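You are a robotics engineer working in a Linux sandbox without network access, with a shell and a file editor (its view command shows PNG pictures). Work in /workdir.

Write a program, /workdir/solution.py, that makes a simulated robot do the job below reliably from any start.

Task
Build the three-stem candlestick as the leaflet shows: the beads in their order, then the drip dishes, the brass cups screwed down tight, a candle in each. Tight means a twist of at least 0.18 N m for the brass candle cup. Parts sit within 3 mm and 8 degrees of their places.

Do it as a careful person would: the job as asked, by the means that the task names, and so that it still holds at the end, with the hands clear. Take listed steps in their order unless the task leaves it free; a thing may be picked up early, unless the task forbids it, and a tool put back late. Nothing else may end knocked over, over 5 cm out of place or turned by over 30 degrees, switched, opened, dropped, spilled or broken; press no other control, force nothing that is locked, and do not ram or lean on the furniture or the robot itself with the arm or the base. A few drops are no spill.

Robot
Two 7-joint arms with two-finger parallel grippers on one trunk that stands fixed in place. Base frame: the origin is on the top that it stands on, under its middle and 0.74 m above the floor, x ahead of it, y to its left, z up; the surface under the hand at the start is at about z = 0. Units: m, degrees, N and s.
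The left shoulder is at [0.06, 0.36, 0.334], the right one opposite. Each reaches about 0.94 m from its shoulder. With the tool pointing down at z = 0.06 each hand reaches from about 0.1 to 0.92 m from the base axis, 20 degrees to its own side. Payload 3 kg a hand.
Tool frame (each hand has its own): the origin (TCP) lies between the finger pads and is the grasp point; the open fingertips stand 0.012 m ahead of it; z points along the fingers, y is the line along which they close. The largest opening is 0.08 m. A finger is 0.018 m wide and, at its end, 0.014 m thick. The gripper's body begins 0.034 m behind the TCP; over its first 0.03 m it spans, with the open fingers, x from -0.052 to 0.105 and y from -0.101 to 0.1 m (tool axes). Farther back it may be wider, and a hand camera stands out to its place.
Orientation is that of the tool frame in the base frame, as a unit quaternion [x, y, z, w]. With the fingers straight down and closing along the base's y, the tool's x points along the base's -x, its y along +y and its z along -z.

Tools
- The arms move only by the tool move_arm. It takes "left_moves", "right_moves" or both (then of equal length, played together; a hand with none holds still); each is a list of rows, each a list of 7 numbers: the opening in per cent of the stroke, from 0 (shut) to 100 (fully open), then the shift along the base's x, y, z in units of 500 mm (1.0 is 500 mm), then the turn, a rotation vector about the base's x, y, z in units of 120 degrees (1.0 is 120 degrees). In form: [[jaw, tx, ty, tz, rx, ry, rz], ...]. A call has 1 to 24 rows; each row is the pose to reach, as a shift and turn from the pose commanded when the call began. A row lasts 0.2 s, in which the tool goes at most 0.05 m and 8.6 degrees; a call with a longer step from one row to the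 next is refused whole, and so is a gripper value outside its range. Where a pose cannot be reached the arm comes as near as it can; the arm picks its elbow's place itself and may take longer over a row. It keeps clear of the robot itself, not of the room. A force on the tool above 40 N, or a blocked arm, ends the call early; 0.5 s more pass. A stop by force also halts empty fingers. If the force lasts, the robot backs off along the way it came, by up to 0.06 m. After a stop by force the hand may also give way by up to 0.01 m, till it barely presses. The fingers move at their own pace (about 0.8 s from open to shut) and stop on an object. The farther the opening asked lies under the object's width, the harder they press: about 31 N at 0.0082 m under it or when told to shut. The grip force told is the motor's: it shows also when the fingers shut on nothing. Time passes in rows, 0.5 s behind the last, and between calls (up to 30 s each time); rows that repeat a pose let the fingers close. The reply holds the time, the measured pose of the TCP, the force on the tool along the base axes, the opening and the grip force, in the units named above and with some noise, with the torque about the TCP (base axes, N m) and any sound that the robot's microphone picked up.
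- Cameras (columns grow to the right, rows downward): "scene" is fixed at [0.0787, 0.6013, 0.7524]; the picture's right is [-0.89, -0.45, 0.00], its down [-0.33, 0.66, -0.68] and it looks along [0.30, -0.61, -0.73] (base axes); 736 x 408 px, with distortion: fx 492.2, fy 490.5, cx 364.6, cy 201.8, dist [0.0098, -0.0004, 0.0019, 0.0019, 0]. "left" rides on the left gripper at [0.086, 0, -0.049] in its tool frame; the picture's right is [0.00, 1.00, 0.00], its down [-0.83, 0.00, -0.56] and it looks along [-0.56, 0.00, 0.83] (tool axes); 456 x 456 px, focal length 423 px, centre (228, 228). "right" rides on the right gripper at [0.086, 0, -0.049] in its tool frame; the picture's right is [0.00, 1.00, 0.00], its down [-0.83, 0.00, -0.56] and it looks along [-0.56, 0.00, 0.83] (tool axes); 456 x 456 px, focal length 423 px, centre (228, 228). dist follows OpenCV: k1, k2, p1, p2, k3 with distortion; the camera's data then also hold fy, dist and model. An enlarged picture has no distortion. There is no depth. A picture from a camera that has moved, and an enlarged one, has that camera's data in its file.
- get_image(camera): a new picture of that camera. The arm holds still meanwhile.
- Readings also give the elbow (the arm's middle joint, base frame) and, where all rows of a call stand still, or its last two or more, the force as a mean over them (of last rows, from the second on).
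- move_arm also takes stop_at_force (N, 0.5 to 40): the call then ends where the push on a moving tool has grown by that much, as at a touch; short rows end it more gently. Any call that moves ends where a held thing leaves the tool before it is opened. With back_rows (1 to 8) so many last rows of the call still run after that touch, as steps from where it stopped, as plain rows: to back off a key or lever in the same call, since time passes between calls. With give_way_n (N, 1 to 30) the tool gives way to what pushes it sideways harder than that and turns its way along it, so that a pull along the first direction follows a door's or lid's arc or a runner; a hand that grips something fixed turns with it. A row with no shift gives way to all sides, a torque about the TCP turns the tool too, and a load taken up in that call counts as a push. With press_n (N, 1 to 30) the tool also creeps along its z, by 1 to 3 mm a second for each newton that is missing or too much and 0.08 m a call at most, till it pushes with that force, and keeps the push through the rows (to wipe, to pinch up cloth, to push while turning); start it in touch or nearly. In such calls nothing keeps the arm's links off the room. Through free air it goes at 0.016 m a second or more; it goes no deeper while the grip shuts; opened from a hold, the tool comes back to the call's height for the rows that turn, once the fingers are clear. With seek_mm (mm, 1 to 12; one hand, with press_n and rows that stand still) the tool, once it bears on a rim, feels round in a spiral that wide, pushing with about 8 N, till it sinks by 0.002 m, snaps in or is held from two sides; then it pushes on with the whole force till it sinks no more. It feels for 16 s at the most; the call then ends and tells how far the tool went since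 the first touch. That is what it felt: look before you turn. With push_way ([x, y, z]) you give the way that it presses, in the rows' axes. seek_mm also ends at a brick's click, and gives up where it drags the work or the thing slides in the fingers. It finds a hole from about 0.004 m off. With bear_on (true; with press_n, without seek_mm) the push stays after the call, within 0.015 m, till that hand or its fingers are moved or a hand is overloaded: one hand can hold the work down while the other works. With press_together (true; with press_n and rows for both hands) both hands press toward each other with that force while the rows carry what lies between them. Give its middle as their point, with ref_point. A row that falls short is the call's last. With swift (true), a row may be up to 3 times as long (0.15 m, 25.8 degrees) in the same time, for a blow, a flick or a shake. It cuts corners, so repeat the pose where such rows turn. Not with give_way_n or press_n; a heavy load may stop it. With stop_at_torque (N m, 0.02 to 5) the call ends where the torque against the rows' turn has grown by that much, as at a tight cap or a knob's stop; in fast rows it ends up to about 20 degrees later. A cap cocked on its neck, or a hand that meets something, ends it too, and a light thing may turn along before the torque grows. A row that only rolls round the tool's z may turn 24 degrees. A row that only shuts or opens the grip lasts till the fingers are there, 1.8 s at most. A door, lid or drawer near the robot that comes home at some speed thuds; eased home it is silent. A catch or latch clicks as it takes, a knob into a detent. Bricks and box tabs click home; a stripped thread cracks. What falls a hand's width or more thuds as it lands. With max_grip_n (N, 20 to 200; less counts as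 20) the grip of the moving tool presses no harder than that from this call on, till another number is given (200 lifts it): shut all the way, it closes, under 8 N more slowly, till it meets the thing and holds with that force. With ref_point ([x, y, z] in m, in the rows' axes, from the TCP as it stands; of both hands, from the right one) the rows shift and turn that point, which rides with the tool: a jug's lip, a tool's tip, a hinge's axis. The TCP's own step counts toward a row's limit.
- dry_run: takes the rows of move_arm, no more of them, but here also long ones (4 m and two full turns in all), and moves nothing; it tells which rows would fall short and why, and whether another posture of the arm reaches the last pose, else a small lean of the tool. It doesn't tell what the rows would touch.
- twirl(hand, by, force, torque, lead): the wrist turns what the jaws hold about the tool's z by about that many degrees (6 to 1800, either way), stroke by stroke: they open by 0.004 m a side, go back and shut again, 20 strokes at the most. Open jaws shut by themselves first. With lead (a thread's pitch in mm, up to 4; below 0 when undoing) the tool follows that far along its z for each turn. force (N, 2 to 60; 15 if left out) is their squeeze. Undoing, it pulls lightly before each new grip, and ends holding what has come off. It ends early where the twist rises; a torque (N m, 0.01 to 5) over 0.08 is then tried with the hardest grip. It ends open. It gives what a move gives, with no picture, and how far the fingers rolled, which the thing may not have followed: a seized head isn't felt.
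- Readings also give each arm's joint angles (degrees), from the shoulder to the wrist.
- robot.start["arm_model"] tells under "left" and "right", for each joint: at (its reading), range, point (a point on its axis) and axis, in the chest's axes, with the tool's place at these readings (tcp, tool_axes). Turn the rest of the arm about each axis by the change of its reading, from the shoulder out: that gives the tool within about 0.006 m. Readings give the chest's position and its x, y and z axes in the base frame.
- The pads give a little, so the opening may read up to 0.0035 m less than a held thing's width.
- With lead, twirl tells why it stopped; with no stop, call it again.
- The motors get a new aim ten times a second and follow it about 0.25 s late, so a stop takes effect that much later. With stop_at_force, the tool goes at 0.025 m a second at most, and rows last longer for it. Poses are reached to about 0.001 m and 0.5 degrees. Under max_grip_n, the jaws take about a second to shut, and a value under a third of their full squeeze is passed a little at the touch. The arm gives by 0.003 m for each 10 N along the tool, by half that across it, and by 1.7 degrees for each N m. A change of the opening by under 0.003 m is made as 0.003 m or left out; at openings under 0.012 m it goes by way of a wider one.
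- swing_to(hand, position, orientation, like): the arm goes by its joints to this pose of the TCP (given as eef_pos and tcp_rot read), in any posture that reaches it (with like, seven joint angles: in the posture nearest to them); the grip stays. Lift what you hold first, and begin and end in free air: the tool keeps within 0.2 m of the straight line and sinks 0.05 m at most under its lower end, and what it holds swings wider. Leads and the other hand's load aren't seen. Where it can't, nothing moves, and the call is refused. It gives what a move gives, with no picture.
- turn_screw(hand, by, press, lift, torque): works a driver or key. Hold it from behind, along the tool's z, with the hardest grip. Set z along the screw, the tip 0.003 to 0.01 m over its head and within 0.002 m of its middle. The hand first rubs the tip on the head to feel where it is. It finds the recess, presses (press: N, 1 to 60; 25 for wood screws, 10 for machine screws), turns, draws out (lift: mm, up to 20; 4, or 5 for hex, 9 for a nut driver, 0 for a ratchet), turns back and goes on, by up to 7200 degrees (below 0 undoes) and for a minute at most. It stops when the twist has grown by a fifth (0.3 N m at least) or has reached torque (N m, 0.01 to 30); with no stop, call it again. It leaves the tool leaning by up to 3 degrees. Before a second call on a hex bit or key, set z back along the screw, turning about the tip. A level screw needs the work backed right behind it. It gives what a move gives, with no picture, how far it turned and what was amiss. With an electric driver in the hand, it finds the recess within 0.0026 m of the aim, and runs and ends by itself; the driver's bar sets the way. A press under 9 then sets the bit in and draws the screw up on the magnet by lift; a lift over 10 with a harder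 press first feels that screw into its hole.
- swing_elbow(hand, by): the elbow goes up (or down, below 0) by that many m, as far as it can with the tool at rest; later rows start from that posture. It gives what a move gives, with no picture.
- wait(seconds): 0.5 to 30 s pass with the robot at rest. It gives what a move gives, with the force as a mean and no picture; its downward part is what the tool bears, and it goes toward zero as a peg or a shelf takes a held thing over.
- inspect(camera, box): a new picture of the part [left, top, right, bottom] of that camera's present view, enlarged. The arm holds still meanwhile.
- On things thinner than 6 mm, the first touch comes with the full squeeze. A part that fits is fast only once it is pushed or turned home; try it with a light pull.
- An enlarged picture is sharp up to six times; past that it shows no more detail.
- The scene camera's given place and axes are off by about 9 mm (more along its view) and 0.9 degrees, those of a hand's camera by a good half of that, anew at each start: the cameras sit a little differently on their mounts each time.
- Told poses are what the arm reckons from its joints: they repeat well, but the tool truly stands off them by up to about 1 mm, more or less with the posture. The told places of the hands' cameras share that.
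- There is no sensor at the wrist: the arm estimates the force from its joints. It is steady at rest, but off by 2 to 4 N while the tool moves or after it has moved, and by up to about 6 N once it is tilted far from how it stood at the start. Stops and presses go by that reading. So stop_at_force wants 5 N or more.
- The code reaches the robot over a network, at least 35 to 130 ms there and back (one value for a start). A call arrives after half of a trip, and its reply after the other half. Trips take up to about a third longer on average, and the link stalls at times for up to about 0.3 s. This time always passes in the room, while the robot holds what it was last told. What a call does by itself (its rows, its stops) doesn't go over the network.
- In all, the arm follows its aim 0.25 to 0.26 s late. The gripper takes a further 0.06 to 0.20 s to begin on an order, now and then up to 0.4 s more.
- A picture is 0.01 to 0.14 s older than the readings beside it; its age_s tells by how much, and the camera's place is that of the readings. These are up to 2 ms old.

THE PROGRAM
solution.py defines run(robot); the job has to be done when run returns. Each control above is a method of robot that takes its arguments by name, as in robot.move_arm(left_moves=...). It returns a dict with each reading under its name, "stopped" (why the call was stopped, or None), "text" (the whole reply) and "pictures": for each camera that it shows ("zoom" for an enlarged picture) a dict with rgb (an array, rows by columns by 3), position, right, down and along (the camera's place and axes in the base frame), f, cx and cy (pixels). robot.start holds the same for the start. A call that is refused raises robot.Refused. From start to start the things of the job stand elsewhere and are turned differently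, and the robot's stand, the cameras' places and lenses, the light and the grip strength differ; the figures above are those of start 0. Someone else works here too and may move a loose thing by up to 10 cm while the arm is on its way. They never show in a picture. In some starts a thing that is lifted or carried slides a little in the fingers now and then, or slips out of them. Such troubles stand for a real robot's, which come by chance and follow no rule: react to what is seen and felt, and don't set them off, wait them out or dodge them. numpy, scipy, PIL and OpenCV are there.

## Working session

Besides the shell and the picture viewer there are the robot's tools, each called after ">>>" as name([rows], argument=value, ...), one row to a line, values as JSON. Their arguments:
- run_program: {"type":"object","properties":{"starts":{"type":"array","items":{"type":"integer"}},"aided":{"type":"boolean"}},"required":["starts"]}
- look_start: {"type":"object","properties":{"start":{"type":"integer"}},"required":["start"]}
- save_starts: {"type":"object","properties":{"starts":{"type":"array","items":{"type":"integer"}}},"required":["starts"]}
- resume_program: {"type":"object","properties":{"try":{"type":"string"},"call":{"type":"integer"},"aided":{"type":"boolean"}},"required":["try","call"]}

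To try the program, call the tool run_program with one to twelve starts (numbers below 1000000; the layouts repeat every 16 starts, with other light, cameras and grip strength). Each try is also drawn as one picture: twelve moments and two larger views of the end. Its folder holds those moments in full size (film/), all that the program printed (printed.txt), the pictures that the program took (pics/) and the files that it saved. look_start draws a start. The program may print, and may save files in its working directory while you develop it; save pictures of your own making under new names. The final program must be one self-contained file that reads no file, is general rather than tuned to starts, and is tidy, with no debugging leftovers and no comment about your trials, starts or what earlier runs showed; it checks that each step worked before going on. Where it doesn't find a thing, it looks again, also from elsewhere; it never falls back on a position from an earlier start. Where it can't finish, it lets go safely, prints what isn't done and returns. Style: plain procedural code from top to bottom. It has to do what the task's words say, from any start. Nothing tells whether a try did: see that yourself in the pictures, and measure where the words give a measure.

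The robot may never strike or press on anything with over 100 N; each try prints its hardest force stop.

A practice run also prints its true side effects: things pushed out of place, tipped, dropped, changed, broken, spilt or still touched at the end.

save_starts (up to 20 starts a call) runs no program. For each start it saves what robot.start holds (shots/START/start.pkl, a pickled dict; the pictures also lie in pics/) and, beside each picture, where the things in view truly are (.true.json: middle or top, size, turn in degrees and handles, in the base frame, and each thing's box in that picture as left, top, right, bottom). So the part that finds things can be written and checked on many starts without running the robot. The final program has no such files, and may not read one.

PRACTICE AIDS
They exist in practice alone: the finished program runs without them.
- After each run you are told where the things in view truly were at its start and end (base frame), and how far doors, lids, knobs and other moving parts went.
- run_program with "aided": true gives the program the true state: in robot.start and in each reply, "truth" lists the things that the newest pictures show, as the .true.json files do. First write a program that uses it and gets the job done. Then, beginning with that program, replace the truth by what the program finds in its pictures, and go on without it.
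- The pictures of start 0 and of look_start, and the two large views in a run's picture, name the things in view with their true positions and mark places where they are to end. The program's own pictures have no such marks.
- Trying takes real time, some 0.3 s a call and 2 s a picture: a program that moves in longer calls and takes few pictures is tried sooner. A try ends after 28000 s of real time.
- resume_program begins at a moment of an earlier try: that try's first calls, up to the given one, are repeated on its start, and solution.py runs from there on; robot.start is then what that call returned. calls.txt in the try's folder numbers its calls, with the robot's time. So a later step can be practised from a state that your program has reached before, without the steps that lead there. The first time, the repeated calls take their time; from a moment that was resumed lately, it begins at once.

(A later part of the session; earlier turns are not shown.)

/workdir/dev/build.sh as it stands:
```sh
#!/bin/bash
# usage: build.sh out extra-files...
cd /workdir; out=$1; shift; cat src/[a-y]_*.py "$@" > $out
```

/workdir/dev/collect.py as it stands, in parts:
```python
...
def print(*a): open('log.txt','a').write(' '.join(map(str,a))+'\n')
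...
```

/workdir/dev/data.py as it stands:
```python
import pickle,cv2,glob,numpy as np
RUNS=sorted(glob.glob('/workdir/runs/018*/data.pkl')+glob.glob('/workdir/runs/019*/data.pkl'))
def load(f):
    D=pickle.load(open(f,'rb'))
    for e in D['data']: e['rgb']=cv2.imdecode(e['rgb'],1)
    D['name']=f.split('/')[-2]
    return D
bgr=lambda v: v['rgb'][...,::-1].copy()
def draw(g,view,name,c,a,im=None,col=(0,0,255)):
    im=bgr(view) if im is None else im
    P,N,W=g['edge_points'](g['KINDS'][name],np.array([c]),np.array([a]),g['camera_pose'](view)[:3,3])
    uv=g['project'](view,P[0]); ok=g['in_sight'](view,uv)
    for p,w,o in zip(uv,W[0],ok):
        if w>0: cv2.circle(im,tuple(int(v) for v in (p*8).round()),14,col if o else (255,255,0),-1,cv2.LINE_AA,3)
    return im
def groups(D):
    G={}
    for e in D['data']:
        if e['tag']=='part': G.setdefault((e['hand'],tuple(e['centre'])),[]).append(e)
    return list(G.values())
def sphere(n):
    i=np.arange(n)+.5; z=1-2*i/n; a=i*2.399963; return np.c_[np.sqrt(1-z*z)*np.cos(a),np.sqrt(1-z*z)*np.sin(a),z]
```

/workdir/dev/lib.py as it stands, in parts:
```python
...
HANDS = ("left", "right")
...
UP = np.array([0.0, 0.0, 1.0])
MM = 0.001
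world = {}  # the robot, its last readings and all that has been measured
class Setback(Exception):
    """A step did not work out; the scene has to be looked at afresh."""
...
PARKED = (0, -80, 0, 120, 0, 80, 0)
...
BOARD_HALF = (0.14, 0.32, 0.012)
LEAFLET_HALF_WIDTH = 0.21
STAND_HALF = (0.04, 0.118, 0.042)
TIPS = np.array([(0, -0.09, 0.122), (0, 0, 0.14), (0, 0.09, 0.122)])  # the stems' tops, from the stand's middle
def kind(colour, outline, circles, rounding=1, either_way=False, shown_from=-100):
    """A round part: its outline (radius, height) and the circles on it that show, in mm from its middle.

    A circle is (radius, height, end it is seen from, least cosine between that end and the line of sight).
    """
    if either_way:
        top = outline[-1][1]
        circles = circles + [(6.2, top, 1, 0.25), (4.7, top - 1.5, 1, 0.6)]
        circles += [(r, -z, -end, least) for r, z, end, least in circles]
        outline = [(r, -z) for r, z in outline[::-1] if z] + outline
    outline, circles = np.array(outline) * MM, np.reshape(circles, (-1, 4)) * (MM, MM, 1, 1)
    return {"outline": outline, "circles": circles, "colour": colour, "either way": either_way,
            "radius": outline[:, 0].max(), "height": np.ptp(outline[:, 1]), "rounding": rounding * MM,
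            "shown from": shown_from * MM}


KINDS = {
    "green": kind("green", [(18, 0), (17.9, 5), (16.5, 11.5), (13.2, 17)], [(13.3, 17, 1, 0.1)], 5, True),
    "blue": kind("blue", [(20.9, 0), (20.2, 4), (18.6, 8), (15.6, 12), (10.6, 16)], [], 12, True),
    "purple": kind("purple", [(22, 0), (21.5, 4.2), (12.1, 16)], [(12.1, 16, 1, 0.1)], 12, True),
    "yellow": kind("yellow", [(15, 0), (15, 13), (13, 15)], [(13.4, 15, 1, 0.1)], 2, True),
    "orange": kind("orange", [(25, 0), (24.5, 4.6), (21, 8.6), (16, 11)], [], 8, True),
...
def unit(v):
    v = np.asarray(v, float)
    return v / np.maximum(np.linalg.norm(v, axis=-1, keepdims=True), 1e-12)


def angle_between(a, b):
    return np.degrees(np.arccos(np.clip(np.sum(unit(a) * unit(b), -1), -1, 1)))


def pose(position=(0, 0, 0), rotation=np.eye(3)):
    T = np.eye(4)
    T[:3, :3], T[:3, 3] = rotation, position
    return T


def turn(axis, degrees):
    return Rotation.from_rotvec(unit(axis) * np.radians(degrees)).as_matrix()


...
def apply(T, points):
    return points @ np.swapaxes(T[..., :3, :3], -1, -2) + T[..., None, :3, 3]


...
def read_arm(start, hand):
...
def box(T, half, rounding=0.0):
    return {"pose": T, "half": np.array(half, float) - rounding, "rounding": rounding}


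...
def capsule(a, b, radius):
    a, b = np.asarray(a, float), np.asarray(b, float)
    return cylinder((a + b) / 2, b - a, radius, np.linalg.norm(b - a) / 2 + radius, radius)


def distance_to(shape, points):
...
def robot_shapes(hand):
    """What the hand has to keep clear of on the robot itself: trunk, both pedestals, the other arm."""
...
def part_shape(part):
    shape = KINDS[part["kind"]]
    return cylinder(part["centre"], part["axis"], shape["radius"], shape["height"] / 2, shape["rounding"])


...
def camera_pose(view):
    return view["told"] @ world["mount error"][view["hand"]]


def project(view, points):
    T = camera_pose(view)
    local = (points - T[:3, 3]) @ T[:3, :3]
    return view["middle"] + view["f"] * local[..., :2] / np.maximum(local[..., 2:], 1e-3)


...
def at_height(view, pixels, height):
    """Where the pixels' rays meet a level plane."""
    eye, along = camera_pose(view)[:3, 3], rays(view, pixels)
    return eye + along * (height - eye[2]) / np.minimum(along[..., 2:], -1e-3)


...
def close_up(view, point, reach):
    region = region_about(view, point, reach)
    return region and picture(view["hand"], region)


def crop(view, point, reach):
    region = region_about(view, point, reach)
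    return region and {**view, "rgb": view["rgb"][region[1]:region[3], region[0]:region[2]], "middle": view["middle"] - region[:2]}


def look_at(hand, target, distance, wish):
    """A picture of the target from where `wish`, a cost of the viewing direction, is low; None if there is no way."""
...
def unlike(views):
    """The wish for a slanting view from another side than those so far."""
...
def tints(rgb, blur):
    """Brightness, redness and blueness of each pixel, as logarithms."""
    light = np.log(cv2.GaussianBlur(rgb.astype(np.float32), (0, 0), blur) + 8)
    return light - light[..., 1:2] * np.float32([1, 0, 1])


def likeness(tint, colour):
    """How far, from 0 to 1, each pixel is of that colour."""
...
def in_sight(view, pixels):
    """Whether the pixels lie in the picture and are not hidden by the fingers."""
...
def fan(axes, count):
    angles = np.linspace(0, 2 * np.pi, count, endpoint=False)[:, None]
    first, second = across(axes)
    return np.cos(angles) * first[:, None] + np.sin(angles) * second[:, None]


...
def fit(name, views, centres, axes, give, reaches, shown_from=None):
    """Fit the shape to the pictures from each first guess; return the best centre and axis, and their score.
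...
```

View /workdir/view/a.png

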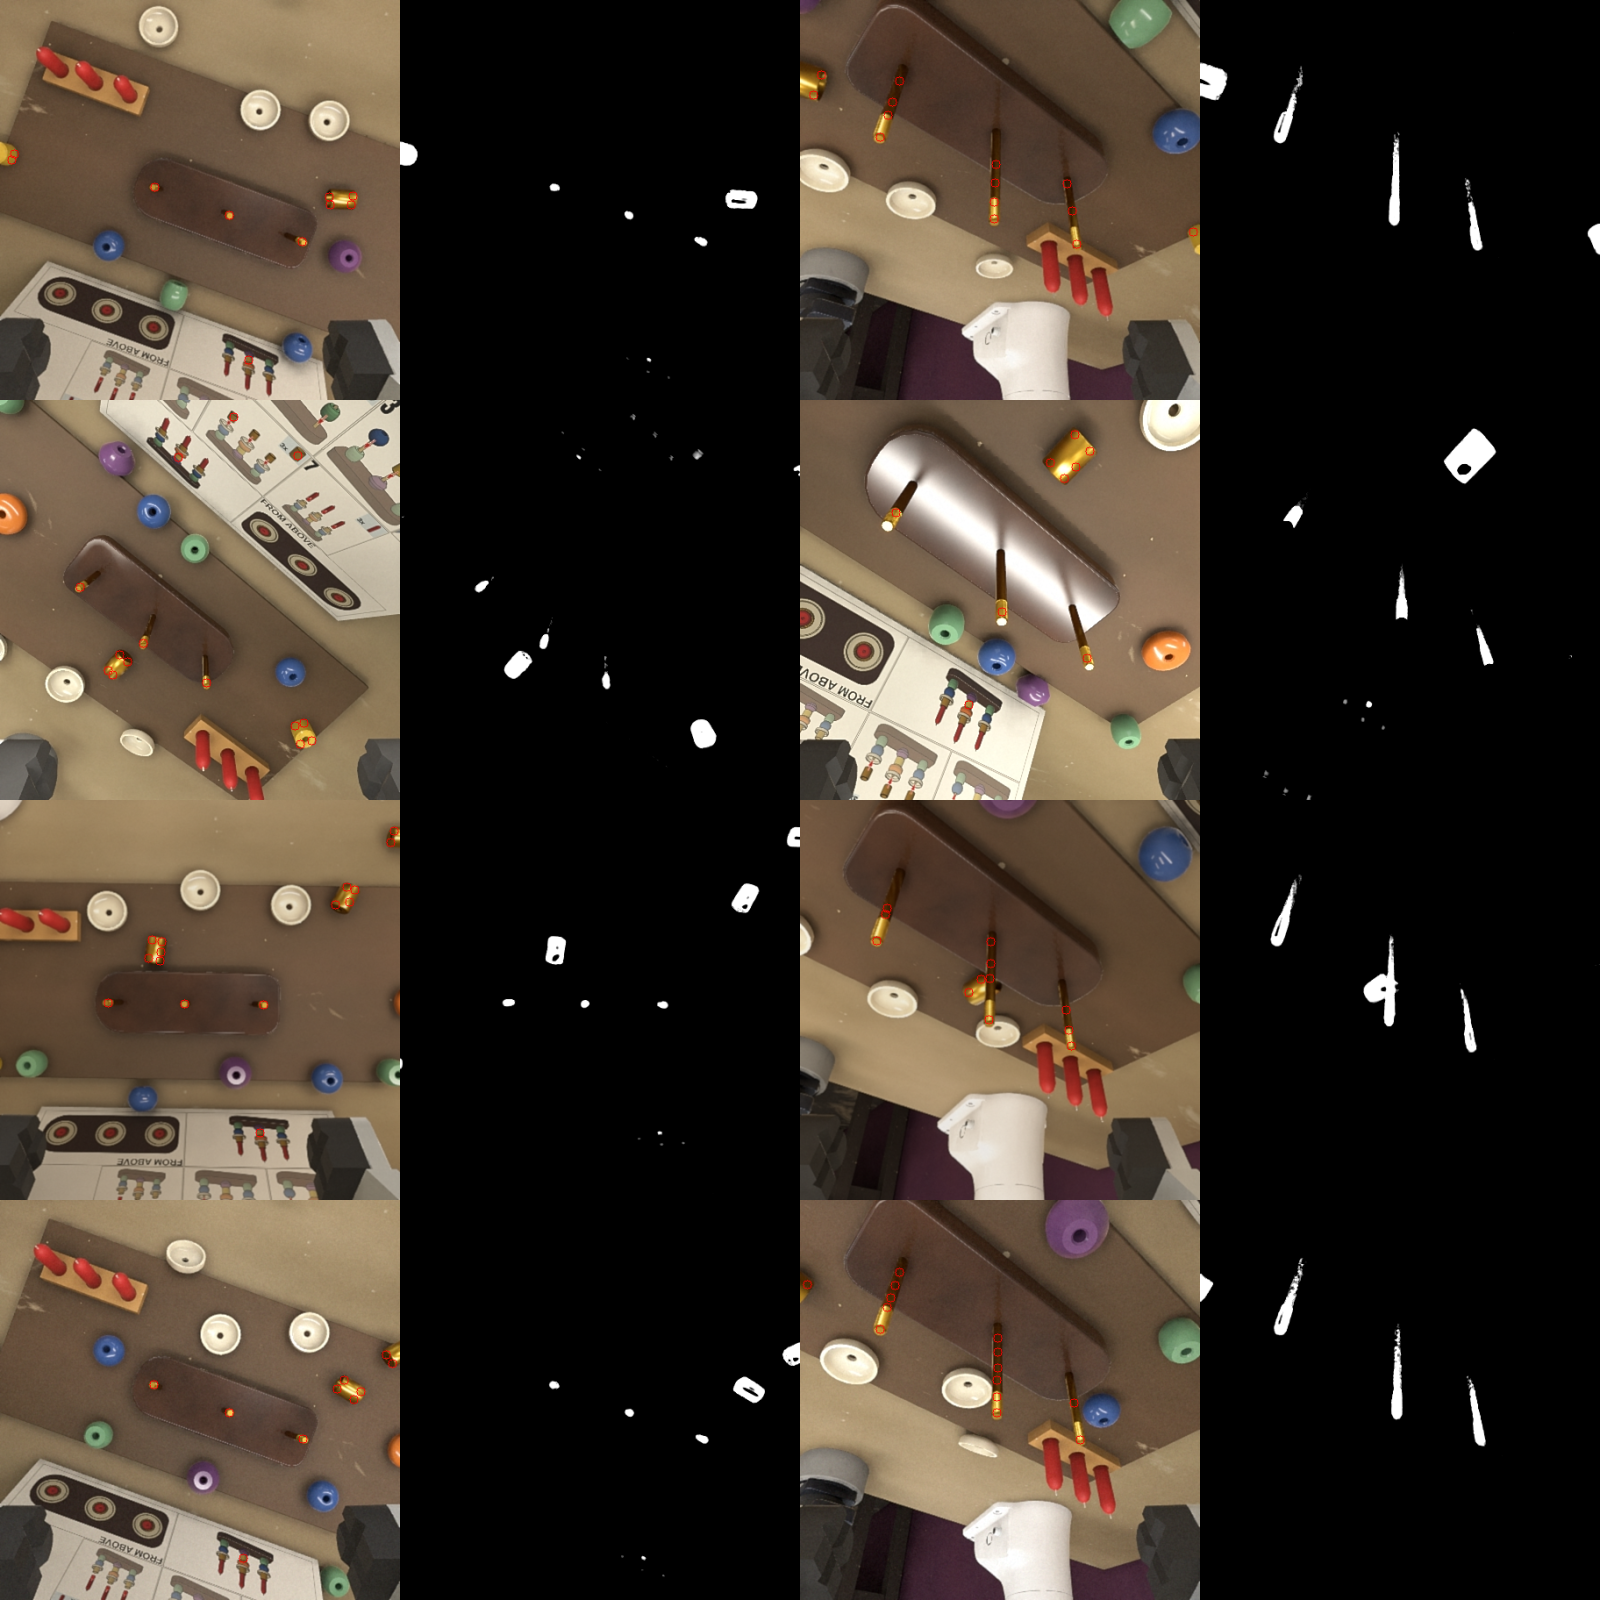

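```bash
cd /workdir && cat >> src/b_kinds.py <<'E'

# The leaflet's steps, as (part, stem).
JOB = [("green", 0), ("green", 2), ("purple", 1), ("blue", 0), ("blue", 2), ("yellow", 1), ("orange", 1)]
JOB += [(name, stem) for name in ("dish", "cup", "candle") for stem in (0, 2, 1)]
SUNK = {"dish": 0.010, "cup": 0.018}  # how far the next part reaches down into these
E
cat > src/d_stand.py <<'E'


# ----------------------------------------------------------------- the stand

def stack_top(names):
    """The height at which the next part rests on a stack of these."""
    return STAND_HALF[2] + sum(KINDS[name]["height"] - SUNK.get(name, 0) for name in names)


def on_stem(stem, height):
    return apply(world["stand"], TIPS * (1, 1, 0))[stem] + height * UP


def crown(stem):
    """The topmost thing of a stem: its kind, its height, and from where up it shows."""
    stack = world["stacks"][stem]
    if stack and stack[-1] in ("cup", "candle"):
        return stack[-1], stack_top(stack[:-1]) + KINDS[stack[-1]]["height"] / 2, None
    return "tip", TIPS[stem, 2], stack_top(stack) - TIPS[stem, 2] + 0.002


def stand_base():
    return box(world["stand"], STAND_HALF)


def stand_shapes():
    if world["stand"] is None:
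        return []
    shapes = [stand_base()]
    for stem, stack in enumerate(world["stacks"]):
        shapes.append(capsule(on_stem(stem, 0), on_stem(stem, TIPS[stem, 2] - 0.004), 0.006))
        for level, name in enumerate(stack):
            centre = on_stem(stem, stack_top(stack[:level]) + KINDS[name]["height"] / 2)
            shapes.append(part_shape({"kind": name, "centre": centre, "axis": UP}))
    return shapes
E
cat > src/h_find.py <<'E'


# ------------------------------------------- finding the stand and the room

def spots(view, colour, radius):
    """The pixels where a patch of that colour and about that radius stands out, the plainest first."""
    layer = likeness(tints(view["rgb"], 0.7), colour).astype(np.float32)
    size = radius * view["f"] / np.linalg.norm(at_height(view, view["middle"], 0.05) - view["told"][:3, 3])
    contrast = cv2.GaussianBlur(layer, (0, 0), 0.6 * size) - cv2.GaussianBlur(layer, (0, 0), 1.6 * size)
    peaks = (contrast > 0.12) & (contrast == cv2.dilate(contrast, np.ones((2 * int(size) + 1,) * 2)))
    pixels = np.argwhere(peaks)[np.argsort(-contrast[peaks]), ::-1].astype(float)
    return pixels[in_sight(view, pixels)]


def around(point, reach, step):
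    ticks = np.arange(-reach, reach + step / 2, step)
    return point + np.array([(x, y, 0) for x in ticks for y in ticks])


def sight_crown(wide, stem, reach):
    """Where, within reach of its expected place, the stem's topmost thing is, and the close-up; None if it isn't."""
    name, height, shown_from = crown(stem)
    view = close_up(wide, on_stem(stem, height), reach + 0.008 + KINDS[name]["radius"] + KINDS[name]["height"] / 4)
    if view is None:
        return None
    guesses = around(on_stem(stem, height), reach, 0.004)
    centre, _, score = fit(name, [view], guesses, UP, (0.02, 0.02, 1e-5, 1e-4), (3, 1.5, 0.8), shown_from)
    note("crown", stem, name, centre - on_stem(stem, height), score)
    return (centre, view) if score > 0.3 else None


def stand_through(first, last):
    across_x, across_y = (last - first)[:2]
    return pose((*(first + last)[:2] / 2, 0), turn(UP, np.degrees(np.arctan2(-across_x, across_y))))


def stand_guesses(view):
    """Poses of the stand for which the picture has a fitting spot at each stem, the likeliest first."""
    places = []
    for stem in range(3):
        name, height, _ = crown(stem)
        pixels = spots(view, KINDS[name]["colour"], KINDS[name]["radius"])[:60]
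        places.append(at_height(view, pixels, height - 0.007 * (name == "tip")))
    span, centre = places[2] - places[0][:, None], (places[2] + places[0][:, None]) / 2
    misfit = np.abs(np.linalg.norm(span[..., :2], axis=-1) - np.ptp(TIPS[:, 1])) + (span[..., 1] <= 0)
    misfit += np.linalg.norm((centre[:, :, None] - places[1])[..., :2], axis=-1).min(-1, initial=1)
    pairs = np.argwhere(misfit < 0.025)[np.argsort(misfit[misfit < 0.025])]
    return [stand_through(places[0][first], places[2][last]) for first, last in pairs[:5]]


def see_stand(wide):
    """Take the stand's pose from this view; tell whether all three stems were made out."""
    before = world["stand"]
    for guess in ([] if before is None else [before]) + stand_guesses(wide):
        world["stand"] = guess
        first = sight_crown(wide, 0, 0.012)
        last = first and sight_crown(wide, 2, 0.012)
        if last:
            world["stand"] = stand_through(first[0], last[0])
            if sight_crown(wide, 1, 0.008):
                return True
    world["stand"] = before
    return False


def locate_stand(hand):
    """Look where the stand was or is likely to be, and from elsewhere if that doesn't show it."""
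    middle = np.array([0.38, 0, 0.05]) if world["stand"] is None else on_stem(1, 0.1)
    for shift in ((0, 0), (0, -0.12), (0, 0.12), (-0.12, 0), (0.05, -0.22), (0.05, 0.22)):
        wide = look_at(hand, middle + (*shift, 0), 0.45, from_above)
        if wide and see_stand(wide):
            return
    raise Setback("the stand is not to be seen")


def adjust_camera(hand, sightings):
    """Fit how the camera sits on its hand, and where the stand is, to the tips as seen; return the misses."""
    stand = world["stand"]

    def misses(x):
        world["mount error"][hand] = pose(x[:3] * MM, Rotation.from_rotvec(x[3:6], degrees=True).as_matrix())
        world["stand"] = stand @ pose((*(x[6:8] * MM), 0), turn(UP, x[8]))
        tips = apply(world["stand"], TIPS)
        off = [(project(view, tips[stem]) - pixel) * np.linalg.norm(tips[stem] - view["told"][:3, 3]) / view["f"]
               for view, stem, pixel in sightings]
        return np.concatenate([np.ravel(off) / (0.4 * MM), x / (4, 4, 4, 0.5, 0.5, 0.5, 50, 50, 20)])

    best = least_squares(misses, np.zeros(9), loss="soft_l1").x
    return np.linalg.norm(misses(best)[:-9].reshape(-1, 2), axis=1) * 0.4 * MM


def calibrate(hand):
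    """Look at the stems' tips from several sides until the views agree."""
    views, sightings = [], []
    for distance in (0.3, 0.26, 0.3, 0.26, 0.34, 0.28, 0.32, 0.24):
        wide = look_at(hand, on_stem(1, 0.12), distance, unlike(views))
        if wide is None:
            continue
        views.append(wide)
        for stem in range(3):
            seen = sight_crown(wide, stem, 0.024 if len(views) < 4 else 0.012)
            if seen:
                sightings.append((seen[1], stem, project(seen[1], seen[0])))
        agreeing = np.sum(adjust_camera(hand, sightings) < 0.8 * MM) if sightings else 0
        if len(views) >= 5 and agreeing >= max(12, 0.8 * len(sightings)):
            return
    raise Setback(f"the {hand} camera could not make out the stems")


def top_map(views, height):
    """The tints of a level plane, pieced together from the pictures, and the points that they lie at."""
    points = np.dstack(np.meshgrid(np.arange(0, 0.75, 0.002), np.arange(-0.65, 0.65, 0.002), [height], indexing="ij"))
    total, count = 0, 0
    for view in views:
        pixels = project(view, points).astype(np.float32)
        seen = in_sight(view, pixels)[..., None]
        total, count = total + seen * cv2.remap(tints(view["rgb"], 0.7), pixels, None, cv2.INTER_LINEAR), count + seen
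    tint = total / np.maximum(count, 1)
    return np.where(count > 0, tint, np.median(tint[count[..., 0] > 0], 0)).astype(np.float32), points


def find_outline(layer, points, depth_inside):
    """The pose at which the layer is highest just within an outline and lowest just without."""
    cells = np.dstack(np.meshgrid(*[np.arange(-180, 181) * 0.002] * 2, [0], indexing="ij"))
    best, best_contrast = None, 0.08
    for yaw in range(-15, 16):
        depth = depth_inside(cells @ turn(UP, yaw)) / 0.005
        weights = depth * np.exp(-depth ** 2 / 2)
        weights /= np.where(depth > 0, weights[depth > 0].sum(), -weights[depth < 0].sum())
        contrast = cv2.filter2D(layer, -1, weights.astype(np.float32))
        if contrast.max() > best_contrast:
            best_contrast = contrast.max()
            best = pose(points[np.unravel_index(contrast.argmax(), contrast.shape)] * (1, 1, 0), turn(UP, yaw))
    note("outline", best_contrast)
    if best is None:
        raise Setback("the board or the leaflet is not to be seen")
    return best


def room_about(board, leaflet, leaflet_half_width):
    """The table, the leaning leaflet, and the bounds that keep the arms off the walls and what hangs on them."""
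    return [box(pose((0, 0, -0.5)), (3, 3, 0.5)),
            box(leaflet @ pose(rotation=turn((0, 1, 0), 30)) @ pose((0.05, 0, 0.155)), (0.05, leaflet_half_width, 0.16)),
            box(board @ pose((0.88, 0, 0)), (0.5, 3, 3)), box(board @ pose((0.77, 0, 1.25)), (0.5, 3, 0.5)),
            box(board @ pose((0, -1.19, 0)), (3, 0.5, 3))]


def measure_room(views):
    """Find the dark board and, behind it, the foot of the white leaflet."""
    tint, points = top_map(views, BOARD_HALF[2])
    board = find_outline(-tint[..., 1], points, lambda p: (BOARD_HALF[:2] - np.abs(p[..., :2])).min(-1))
    tint, points = top_map(views, 0.003)
    paper = np.clip(tint[..., 2] - tint[..., 0], -0.7, 0)
    behind = points[:, 0, 0] > board[0, 3] + 0.05
    leaflet = find_outline(paper[behind], points[behind], lambda p: np.where(
        p[..., 0] < 0.03, np.minimum(p[..., 0], LEAFLET_HALF_WIDTH - np.abs(p[..., 1])), 1))
    world["board"] = box(board, BOARD_HALF)
    world["room"] = room_about(board, leaflet, LEAFLET_HALF_WIDTH + 0.004) + [world["board"]]
E
cat > src/i_parts.py <<'E'


# --------------------------------------------------------- finding the parts

def floor_at(points):
    """The height of what a part would lie on there: table, board or stand."""
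    heights = np.zeros(np.shape(points)[:-1])
    for shape in (world["board"], stand_base()):
        heights[distance_to(shape, points * np.array([1, 1, 0])) < 0] = shape["half"][2]
    return heights


def depth_below(name, axes):
    """How far the part reaches below its middle when its axis points that way."""
    rise = np.asarray(axes)[..., 2:]
    radii, heights = KINDS[name]["outline"].T
    return (np.sqrt(np.clip(1 - rise ** 2, 0, 1)) * radii - rise * heights).max(-1)


def axis_guesses(name):
    level = fan(UP[None], 16)[0]
    if name == "candle":
        return np.vstack([UP, level])
    tilts = np.radians([25, 50, 70, 90] + ([] if KINDS[name]["either way"] else [120, 150]))
    return np.vstack([UP, -UP] + [np.sin(tilt) * level + np.cos(tilt) * UP for tilt in tilts])


def kinds_of(colour):
    return [name for name, shape in KINDS.items() if shape["colour"] == colour and name != "tip"]


def best_fit(colour, views, guess, reaches):
    """The part of that colour that suits the pictures best; `guess` gives a kind's first centres and axes."""
    parts = []
    for name in kinds_of(colour):
        give = (0.02, 0.02, 0.008, 0.2 if name == "candle" else 3)
        centre, axis, score = fit(name, views, *guess(name), give, reaches)
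        axis = -axis if KINDS[name]["either way"] and axis[2] < 0 else axis
        parts.append({"kind": name, "centre": centre, "axis": axis, "score": score})
    return max(parts, key=lambda part: part["score"])


def along_ray(name, view, pixel):
    """Resting poses of a part that shows at the pixel."""
    axes = axis_guesses(name)
    shifts = np.repeat((-0.03, 0, 0.03) if name == "candle" else 0, len(axes))[:, None]
    axes = np.resize(axes, (len(shifts), 3))
    heights = floor_at(at_height(view, pixel, 0.04)) + depth_below(name, axes)[:, None] + shifts * axes[:, 2:]
    return at_height(view, pixel, heights) - shifts * axes, axes


def is_hidden(view, point, shapes):
    eye = view["told"][:3, 3]
    sight = point + np.linspace(0, 0.4, 60)[:, None] * unit(eye - point)
    return any(distance_to(shape, sight).min() < 0 for shape in shapes)


def find_parts(views):
    """The loose parts that the pictures show."""
    screens = robot_shapes(views[0]["hand"]) + world["room"] + stand_shapes()
    parts = []
    for colour in ("red", "green", "blue", "purple", "orange", "yellow", "white"):
        tried = []
        for view in views:
            for pixel in spots(view, colour, KINDS[kinds_of(colour)[0]]["radius"]):
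                point = at_height(view, pixel, floor_at(at_height(view, pixel, 0.04)) + 0.016)
                known = [part_shape(part) for part in parts if KINDS[part["kind"]]["colour"] == colour]
                if is_hidden(view, point, screens + known) or any(np.linalg.norm(point - p) < 0.008 for p in tried):
                    continue
                tried.append(point)
                crops = [crop(other, point, 0.09 if colour == "red" else 0.05) for other in views if not is_hidden(other, point, screens)]
                part = best_fit(colour, [c for c in crops if c], lambda name: along_ray(name, view, pixel), (8, 4, 2))
                note("candidate", part["kind"], part["centre"], part["axis"], part["score"])
                if part["score"] > 0.1:
                    parts.append(part)
    parts.sort(key=lambda part: -part["score"])
    return [part for i, part in enumerate(parts) if all(distance_to(part_shape(p), part["centre"]) > 0.003 for p in parts[:i])]
E
cat > dev/note.py <<'E'

def note(*a):
    if NOTES: print('      ',*[np.round(v,4).tolist() if isinstance(v,(np.ndarray,float,np.floating)) else v for v in a])
NOTES=False
E
cat > dev/t8.py <<'E'
from data import *
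import time,sys
exec(open('dev/lib.py').read())
np.set_printoptions(precision=1,suppress=True,linewidth=200)
cal=pickle.load(open('dev/cal.pkl','rb'))
S=pickle.load(open('shots/0/start.pkl','rb'))
world.update(readings=dict(S),arms={h:read_arm(S,h) for h in HANDS},stacks=[[],[],[]])
world['readings']['right_joint angles']=PARKED
def kind_of(n):
    for k in ('cup','dish','green','blue','purple','yellow','orange d'):
        if k in n: return k.split()[0]
    return 'candle'
for f in RUNS:
    D=load(f); b=D['base']; world['mount error']=cal[D['name']]; world['stand']=pose(b); t=time.time()
    V=[e for e in D['data'] if e['tag']=='survey' and e['hand']=='left']
    measure_room(V); t1=time.time(); C=[]; note=lambda *a: C.append(a)
    P=find_parts(V); print(D['name'],len(P),'cands',len(C),'t',round(t1-t,1),round(time.time()-t1,1),(world['board']['pose'][:2,3]-b[:2])*1000,world['board']['pose'][1,0], [np.linalg.norm(g[:3,3]-b).round(3).item() for g in stand_guesses(V[0])])
    T=[(kind_of(o['name']),np.array(o['centre']),o['tilt']) for o in D['truth']]; used=set(); line=''
    for k,c,tl in T:
        i=min(range(len(P)),key=lambda i:np.linalg.norm(P[i]['centre']-c)); p=P[i]; e=np.linalg.norm(p['centre']-c)*1000; a=angle_between(p['axis'],UP)
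        if e<15: used.add(i)
        line+=f" {k[:2]}{p['score']:.2f}"
        if e>4 or p['kind']!=k or abs(min(a,180-a)-min(tl,180-tl))>15: print('    ',k,c*1000,tl,'->',p['kind'],(p['centre']-c)*1000,round(a),round(p['score'],2))
    print('  ',line)
    print('   false:',[(p['kind'],p['centre'].round(2).tolist(),round(float(p['score']),2)) for i,p in enumerate(P) if i not in used],'rejected',[(a[1],round(float(a[4]),2)) for a in C if a[4]<=.1])
E
dev/build.sh dev/lib.py dev/note.py; python dev/t8.py
```

```text
018_start13 16 cands 26 t 2.8 7.9 [-31.   0.] 0.0 [0.001]
     cup [ 87. 114.  14.] 90 -> cup [-1.2  0.6  3.3] 35 0.3
     cup [ 44. 248.  14.] 90 -> cup [-0.   0.4  5.4] 23 0.27
     cup [271. 267.  26.] 90 -> cup [-1.8 -0.5  2.9] 27 0.32
    gr0.56 bl0.41 di0.55 pu0.60 ye0.18 or0.42 di0.39 gr0.42 bl0.42 di0.45 ca0.32 ca0.33 ca0.31 cu0.30 cu0.27 cu0.32
   false: [] rejected [('dish', -0.28), ('dish', -0.04), ('dish', -0.26), ('dish', -0.24), ('dish', -0.33), ('dish', -0.25), ('dish', -0.03), ('dish', -0.31), ('dish', -0.25), ('dish', -0.26)]
019_start18 16 cands 30 t 2.8 9.3 [-31.  -2.] 0.0 [0.001]
     orange [374. 310.  23.] 0 -> orange [-0.5 -1.5 -5.5] 7 0.45
     blue [527. 164.  20.] 115 -> blue [-0.2 -1.7 -1.2] 88 0.13
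     cup [314. 356.  17.] 0 -> cup [ 3.4  1.6 -7.1] 18 0.23
     cup [227. 288.  26.] 90 -> cup [-1.  -2.6  0.3] 43 0.25
    gr0.57 bl0.39 di0.39 pu0.45 ye0.32 or0.45 di0.47 gr0.15 bl0.13 di0.37 ca0.25 ca0.26 ca0.28 cu0.20 cu0.23 cu0.25
   false: [] rejected [('orange', -0.0), ('dish', -0.28), ('dish', -0.27), ('dish', -0.1), ('dish', -0.04), ('dish', -0.18), ('dish', -0.15), ('dish', -0.31), ('dish', -0.06), ('dish', -0.08), ('dish', -0.26), ('dish', -0.24), ('dish', -0.31), ('dish', -0.06)]
019_start21 16 cands 30 t 2.8 9.9 [-33.   2.] 0.0 [0.002, 0.004]
     cup [188. 340.  14.] 90 -> cup [-1.  -1.7 12.2] 21 0.22
    gr0.30 bl0.42 di0.21 pu0.45 ye0.25 or0.19 di0.24 gr0.39 bl0.39 di0.34 ca0.12 ca0.18 ca0.22 cu0.29 cu0.22 cu0.17
   false: [] rejected [('orange', -0.11), ('dish', -0.12), ('dish', -0.1), ('dish', -0.3), ('dish', -0.26), ('dish', -0.18), ('dish', -0.18), ('dish', -0.27), ('dish', -0.19), ('dish', -0.13), ('dish', -0.29), ('dish', -0.27), ('dish', -0.29), ('dish', -0.26)]
019_start23 16 cands 26 t 2.6 8.4 [-33.   0.] 0.01745240643728351 [0.002, 0.004]
     dish [136. 150.   8.] 0 -> dish [-1.6  2.1 10.1] 1 0.6
     cup [ 95. 201.  14.] 90 -> cup [-1.4  2.1  2.9] 22 0.28
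    gr0.55 bl0.34 di0.41 pu0.22 ye0.22 or0.40 di0.60 gr0.33 bl0.41 di0.28 ca0.19 ca0.24 ca0.23 cu0.22 cu0.28 cu0.18
   false: [] rejected [('dish', -0.29), ('dish', -0.14), ('dish', -0.24), ('dish', -0.28), ('dish', -0.24), ('dish', -0.27), ('dish', -0.17), ('dish', -0.03), ('dish', -0.34), ('dish', -0.26)]
019_start24 15 cands 34 t 2.4 10.2 [-31.  -2.] 0.0 [0.002, 0.002]
     blue [ 442. -355.   28.] 0 -> blue [ 1.5 -3.  -2.7] 1 0.51
     dish [ 193. -306.   11.] 14 -> dish [-0.6 -2.6 -3.6] 12 0.34
     yellow [ 361. -398.   27.] 0 -> yellow [ 1.7  0.6 10.6] 2 0.41
     green [ 522. -230.   19.] 74 -> purple [-32.5  76.4   9.1] 7 0.47
     candle [ 280. -425.   53.] 0 -> candle [-0.9 -4.5 -1.9] 5 0.31
     candle [ 635. -150.  133.] 0 -> purple [-145.5   -3.6 -104.9] 7 0.47
     candle [ 385. -150.   76.] 0 -> purple [104.5  -3.6 -47.9] 7 0.47
    gr0.38 bl0.51 di0.34 pu0.47 ye0.41 or0.25 di0.37 gr0.47 bl0.41 di0.42 ca0.23 ca0.34 ca0.31 cu0.18 ca0.47 ca0.47
   false: [('cup', [0.23, 0.09, 0.03], 0.23), ('cup', [0.22, 0.01, 0.03], 0.23)] rejected [('green', 0.1), ('orange', -0.13), ('orange', -0.21), ('dish', -0.31), ('dish', -0.25), ('dish', -0.1), ('dish', -0.19), ('dish', -0.21), ('dish', -0.17), ('dish', -0.29), ('dish', -0.33), ('dish', -0.06), ('dish', -0.32), ('dish', -0.3), ('dish', -0.27), ('dish', -0.21), ('dish', -0.3), ('dish', -0.28), ('dish', -0.2)]
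019_start26 15 cands 27 t 2.5 8.1 [-33.  -4.] 0.0 [0.003]
     blue [ 521. -111.   20.] 82 -> purple [-42.3 125.4   6.6] 7 0.42
     yellow [ 475. -329.   27.] 0 -> yellow [-2.  -2.4  7.2] 2 0.32
     orange [380. 265.  23.] 0 -> orange [-1.1 -2.1 -4.7] 4 0.36
     candle [ 280. -225.   53.] 0 -> candle [-2.6 -2.1 -2.3] 2 0.21
     cup [313. -96.  26.] 90 -> cup [-1.8 -2.9  0.9] 38 0.16
    gr0.46 bl0.42 di0.41 pu0.42 ye0.32 or0.36 di0.38 gr0.32 bl0.30 di0.44 ca0.21 ca0.23 ca0.28 cu0.16 cu0.18 cu0.11
   false: [] rejected [('blue', 0.02), ('orange', -0.05), ('orange', -0.16), ('orange', -0.08), ('dish', -0.07), ('dish', -0.25), ('dish', -0.2), ('dish', -0.18), ('dish', -0.23), ('dish', -0.36), ('dish', -0.34), ('dish', -0.25)]
019_start27 15 cands 30 t 2.5 9.7 [-31.   2.] 0.0 [0.001, 0.159, 0.154]
     cup [259. 184.  26.] 90 -> cup [-0.2 -0.7  0.1] 36 0.12
     cup [162. 275.  14.] 90 -> cup [ 96.8 -91.7  12.1] 36 0.12
    gr0.33 bl0.34 di0.17 pu0.42 ye0.36 or0.33 di0.33 gr0.47 bl0.35 di0.34 ca0.28 ca0.27 ca0.23 cu0.11 cu0.12 cu0.12
   false: [] rejected [('orange', -0.16), ('orange', -0.15), ('cup', 0.09), ('dish', -0.12), ('dish', -0.14), ('dish', -0.19), ('dish', -0.17), ('dish', -0.09), ('dish', -0.24), ('dish', -0.11), ('dish', -0.28), ('dish', -0.33), ('dish', -0.28), ('dish', -0.33), ('dish', -0.31)]
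019_start30 16 cands 29 t 2.4 8.8 [-31.   0.] 0.0 [0.002]
     cup [229. 200.  26.] 90 -> cup [-0.7  2.6 -1.4] 62 0.16
     cup [239. 313.  26.] 90 -> cup [ 0.4  1.  -1.4] 44 0.26
    gr0.33 bl0.44 di0.46 pu0.52 ye0.28 or0.38 di0.49 gr0.55 bl0.47 di0.38 ca0.30 ca0.30 ca0.34 cu0.16 cu0.16 cu0.26
   false: [] rejected [('dish', -0.27), ('dish', -0.16), ('dish', -0.28), ('dish', -0.1), ('dish', -0.25), ('dish', -0.22), ('dish', -0.17), ('dish', -0.28), ('dish', -0.05), ('dish', -0.07), ('dish', -0.31), ('dish', -0.26), ('dish', -0.24)]
```

```bash
cd /workdir && python - <<'E'
s=open('src/i_parts.py').read()
s=s.replace('''def best_fit(colour, views, guess, reaches):''','''def best_fit(colour, views, guess, height_give, reaches):''')
s=s.replace('give = (0.02, 0.02, 0.008, 0.2 if','give = (0.02, 0.02, height_give, 0.2 if')
s=s.replace('lambda name: along_ray(name, view, pixel), (8, 4, 2))','lambda name: along_ray(name, view, pixel), 0.001, (8, 4, 2))').replace('part["score"] > 0.1:','part["score"] > -0.05:')
s+='''

def resting_near(name, centre):
    """Resting poses of a part at about that place, on each floor that is close by."""
    axes = axis_guesses(name)
    floors = np.unique(floor_at(around(centre, 0.02, 0.02)))
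    heights = (floors[:, None] + depth_below(name, axes)).reshape(-1, 1)
    return centre * (1, 1, 0) + heights * UP, np.tile(axes, (len(floors), 1))


def socket_evidence(views, part):
    """Above zero if the pictures show the cup's socket at the head of its axis, below zero if at the foot."""
    evidence = 0.0
    spokes = fan(part["axis"][None], 24)[0]
    for view in views:
        eye = camera_pose(view)[:3, 3]
        facing = unit(eye - part["centre"]) @ part["axis"]
        if abs(facing) > 0.3:
            face = part["centre"] + np.sign(facing) * part["axis"] * KINDS["cup"]["height"] / 2
            rings = project(view, face + np.arange(3, 12.6, 0.5)[:, None, None] * MM * spokes).astype(np.float32)
            steps = np.abs(np.diff(cv2.remap(tints(view["rgb"], 0.8)[..., 1], rings, None, cv2.INTER_LINEAR), axis=0))
            bore, socket = (np.percentile(steps[ring].max(0), 35) for ring in (slice(0, 6), slice(15, 19)))
            note("end", facing, bore, socket)
            evidence += np.sign(facing) * np.clip(np.log((socket + 0.01) / (bore + 0.01)), -1.5, 1.5)
    return evidence


def measure(colour, views, centre):
    """The part that these close-ups show; `sure` tells whether its pose is beyond doubt."""
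    directions = np.array([unit(centre - view["told"][:3, 3]) for view in views])
    spread = angle_between(directions[:, None], directions).max()
    part = best_fit(colour, views, lambda name: resting_near(name, centre), 0.012 if spread > 25 else 0.001, (8, 4, 2, 1.2, 0.8))
    part["sure"] = spread > 25 and part["score"] > 0.2
    if part["kind"] == "cup":
        evidence = socket_evidence(views, part)
        part["axis"] = part["axis"] * (1 if evidence >= 0 else -1)
        part["sure"] = part["sure"] and abs(evidence) > 0.8
    return part
'''
open('src/i_parts.py','w').write(s)
E
cat > dev/t5.py <<'E'
from data import *
import time,sys
exec(open('dev/lib.py').read())
np.set_printoptions(precision=1,suppress=True,linewidth=200)
cal=pickle.load(open('dev/cal.pkl','rb'))
rng=np.random.default_rng(0); out=[]; NV=int(sys.argv[1]); only=sys.argv[2:]; L=[]; note=lambda *a: L.append(np.round(a[1:],2).tolist())
for f in RUNS:
    D=load(f); world['mount error']=cal[D['name']]; world['stand']=pose(D['base']); world['board']=box(pose(D['base']+(-.03,0,0)),BOARD_HALF)
    for G in groups(D):
        e=G[0]; k=e['kind']; L.clear()
        if only and k not in only: continue
        t=time.time(); p=measure(KINDS[k]['colour'],G[:NV],e['centre']+rng.normal(0,.002,3)); t=time.time()-t
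        tl=angle_between(p['axis'],UP); tt=min(e['tilt'],180-e['tilt']) if KINDS[k]['either way'] else e['tilt']
        err=(p['centre']-e['centre'])*1000
        print(D['name'][9:],e['hand'][0],k,p['kind'] if p['kind']!=k else '','tilt',tt,round(tl,1),'err',err,'score',round(p['score'],2),'' if p['sure'] else 'UNSURE',L or '',round(t,1),'<<<<' if abs(tl-tt)>4 or np.abs(err).max()>2.2 or p['kind']!=k else '')
        out.append(dict(run=D['name'],hand=e['hand'],kind=k,true=e['centre'],tilt=e['tilt'],c=p['centre'],a=p['axis'],s=p['score']))
pickle.dump(out,open('dev/fits.pkl','wb'))
E
dev/build.sh dev/lib.py dev/note.py; python dev/t5.py 3 > view/t5.txt; grep -E "<<<|UNSURE| cup " view/t5.txt | sort -s -k3,3; for k in green blue purple yellow orange dish candle; do echo $k $(grep " $k " view/t5.txt | sed 's/.*score //' | cut -d' ' -f1 | sort -n | tr '\n' ' '); done
```

```text
26 l blue  tilt 82 79.2 err [-0.8 -2.3 -0.1] score 0.21   0.7 <<<<
27 l candle  tilt 0 0.3 err [-0.1  0.2  0. ] score 0.5 UNSURE  0.5 
13 r cup  tilt 90 89.4 err [-0.5 -0.7 -0.5] score 0.32 UNSURE  1.8 
13 r cup  tilt 90 46.0 err [ 1.7 -0.5  4. ] score 0.3 UNSURE [[0.86, 0.04, 0.07], [0.86, 0.04, 0.08], [0.86, 0.04, 0.07]] 1.8 <<<<
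13 r cup  tilt 90 89.8 err [ 0.2 -0.3 -0.5] score 0.44  [[0.52, 0.08, 0.29]] 1.9 
18 r cup  tilt 90 89.7 err [ 0.2 -0.2 -0.4] score 0.5  [[-0.37, 0.13, 0.03], [0.57, 0.08, 0.38]] 1.8 
18 r cup  tilt 90 90.0 err [ 0.1 -0.1 -0.5] score 0.42  [[-0.74, 0.76, 0.02]] 2.3 
18 r cup  tilt 0 1.2 err [-0.4 -0.6 -0.6] score 0.55  [[0.83, 0.05, 0.39], [0.82, 0.05, 0.57], [0.81, 0.04, 0.7]] 1.7 
21 r cup  tilt 0 1.4 err [-1.7 -0.6 -0.9] score 0.62  [[0.83, 0.06, 0.56], [0.67, 0.07, 0.54], [0.96, 0.04, 0.95]] 1.7 
21 r cup  tilt 90 90.1 err [-1.7 -0.3 -1.2] score 0.46  [[0.52, 0.09, 0.4]] 2.0 
21 r cup  tilt 90 90.1 err [-1.5 -0.2 -0.3] score 0.3  [[-0.76, 0.86, 0.02]] 1.7 
23 l cup  tilt 90 90.0 err [-0.8  0.7  0.3] score 0.64  [[-0.31, 0.08, 0.04], [-0.41, 0.07, 0.02], [0.55, 0.1, 0.44]] 1.6 
23 r cup  tilt 90 90.0 err [-0.5  0.3 -0.3] score 0.37 UNSURE  1.8 
23 r cup  tilt 90 89.9 err [-0.3  0.  -0.2] score 0.49  [[-0.56, 0.56, 0.02]] 1.7 
24 r cup  tilt 90 90.1 err [-0.5  0.2 -0.6] score 0.58  [[0.54, 0.08, 0.28], [-0.36, 0.12, 0.01], [-0.35, 0.1, 0.01]] 1.8 
26 l cup  tilt 90 89.8 err [-0.6 -1.6 -0.4] score 0.68  [[0.52, 0.11, 0.26], [-0.46, 0.41, 0.07], [-0.4, 0.28, 0.02]] 1.8 
26 r cup  tilt 90 89.6 err [ 0.3  0.5 -1.1] score 0.47  [[-0.53, 0.41, 0.03]] 1.5 
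26 r cup  tilt 90 88.9 err [0.4 0.1 0. ] score 0.36  [[-0.63, 0.68, 0.02]] 1.5 
27 r cup  tilt 90 89.7 err [ 0.6  0.4 -0.2] score 0.58  [[0.42, 0.05, 0.24], [-0.42, 0.25, 0.05]] 1.7 
27 r cup  tilt 90 89.6 err [ 0.5  0.4 -0.3] score 0.55  [[0.46, 0.07, 0.26], [-0.36, 0.21, 0.07]] 1.4 
27 r cup  tilt 90 90.1 err [ 0.2 -0.4 -0.1] score 0.41  [[0.52, 0.1, 0.24]] 1.6 
30 r cup  tilt 90 89.6 err [-0.3 -1.2 -0.5] score 0.58  [[-0.52, 0.4, 0.01], [0.41, 0.09, 0.17]] 1.6 
30 r cup  tilt 90 90.0 err [-0.3 -1.  -0.4] score 0.58  [[-0.52, 0.39, 0.01], [0.43, 0.04, 0.26]] 2.4 
30 r cup  tilt 90 90.0 err [-0.2 -0.9 -0.5] score 0.41  [[0.72, 0.06, 0.41]] 2.3 
green 0.34 0.46 0.48 0.71 0.76 0.78 0.79 0.8 0.82 0.82 0.82 0.82 0.84 0.85 0.85 0.87
blue 0.21 0.32 0.56 0.57 0.61 0.63 0.64 0.65 0.66 0.68 0.69 0.72 0.72 0.72 0.72 0.74
purple 0.46 0.6 0.71 0.77 0.78 0.82 0.83 0.88
yellow 0.53 0.54 0.77 0.8 0.88 0.96 0.98 1.02
orange 0.7 0.72 0.74 0.75 0.75 0.76 0.79
dish 0.58 0.62 0.73 0.75 0.76 0.82 0.82 0.82 0.83 0.83 0.85 0.86 0.89 0.9 0.9 0.93 0.94 0.95 0.96 0.97 0.97 0.97 0.99 1.0
candle 0.27 0.31 0.4 0.43 0.44 0.46 0.46 0.46 0.47 0.48 0.48 0.48 0.48 0.48 0.48 0.49 0.49 0.5 0.5 0.5 0.5 0.52 0.52 0.52
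```

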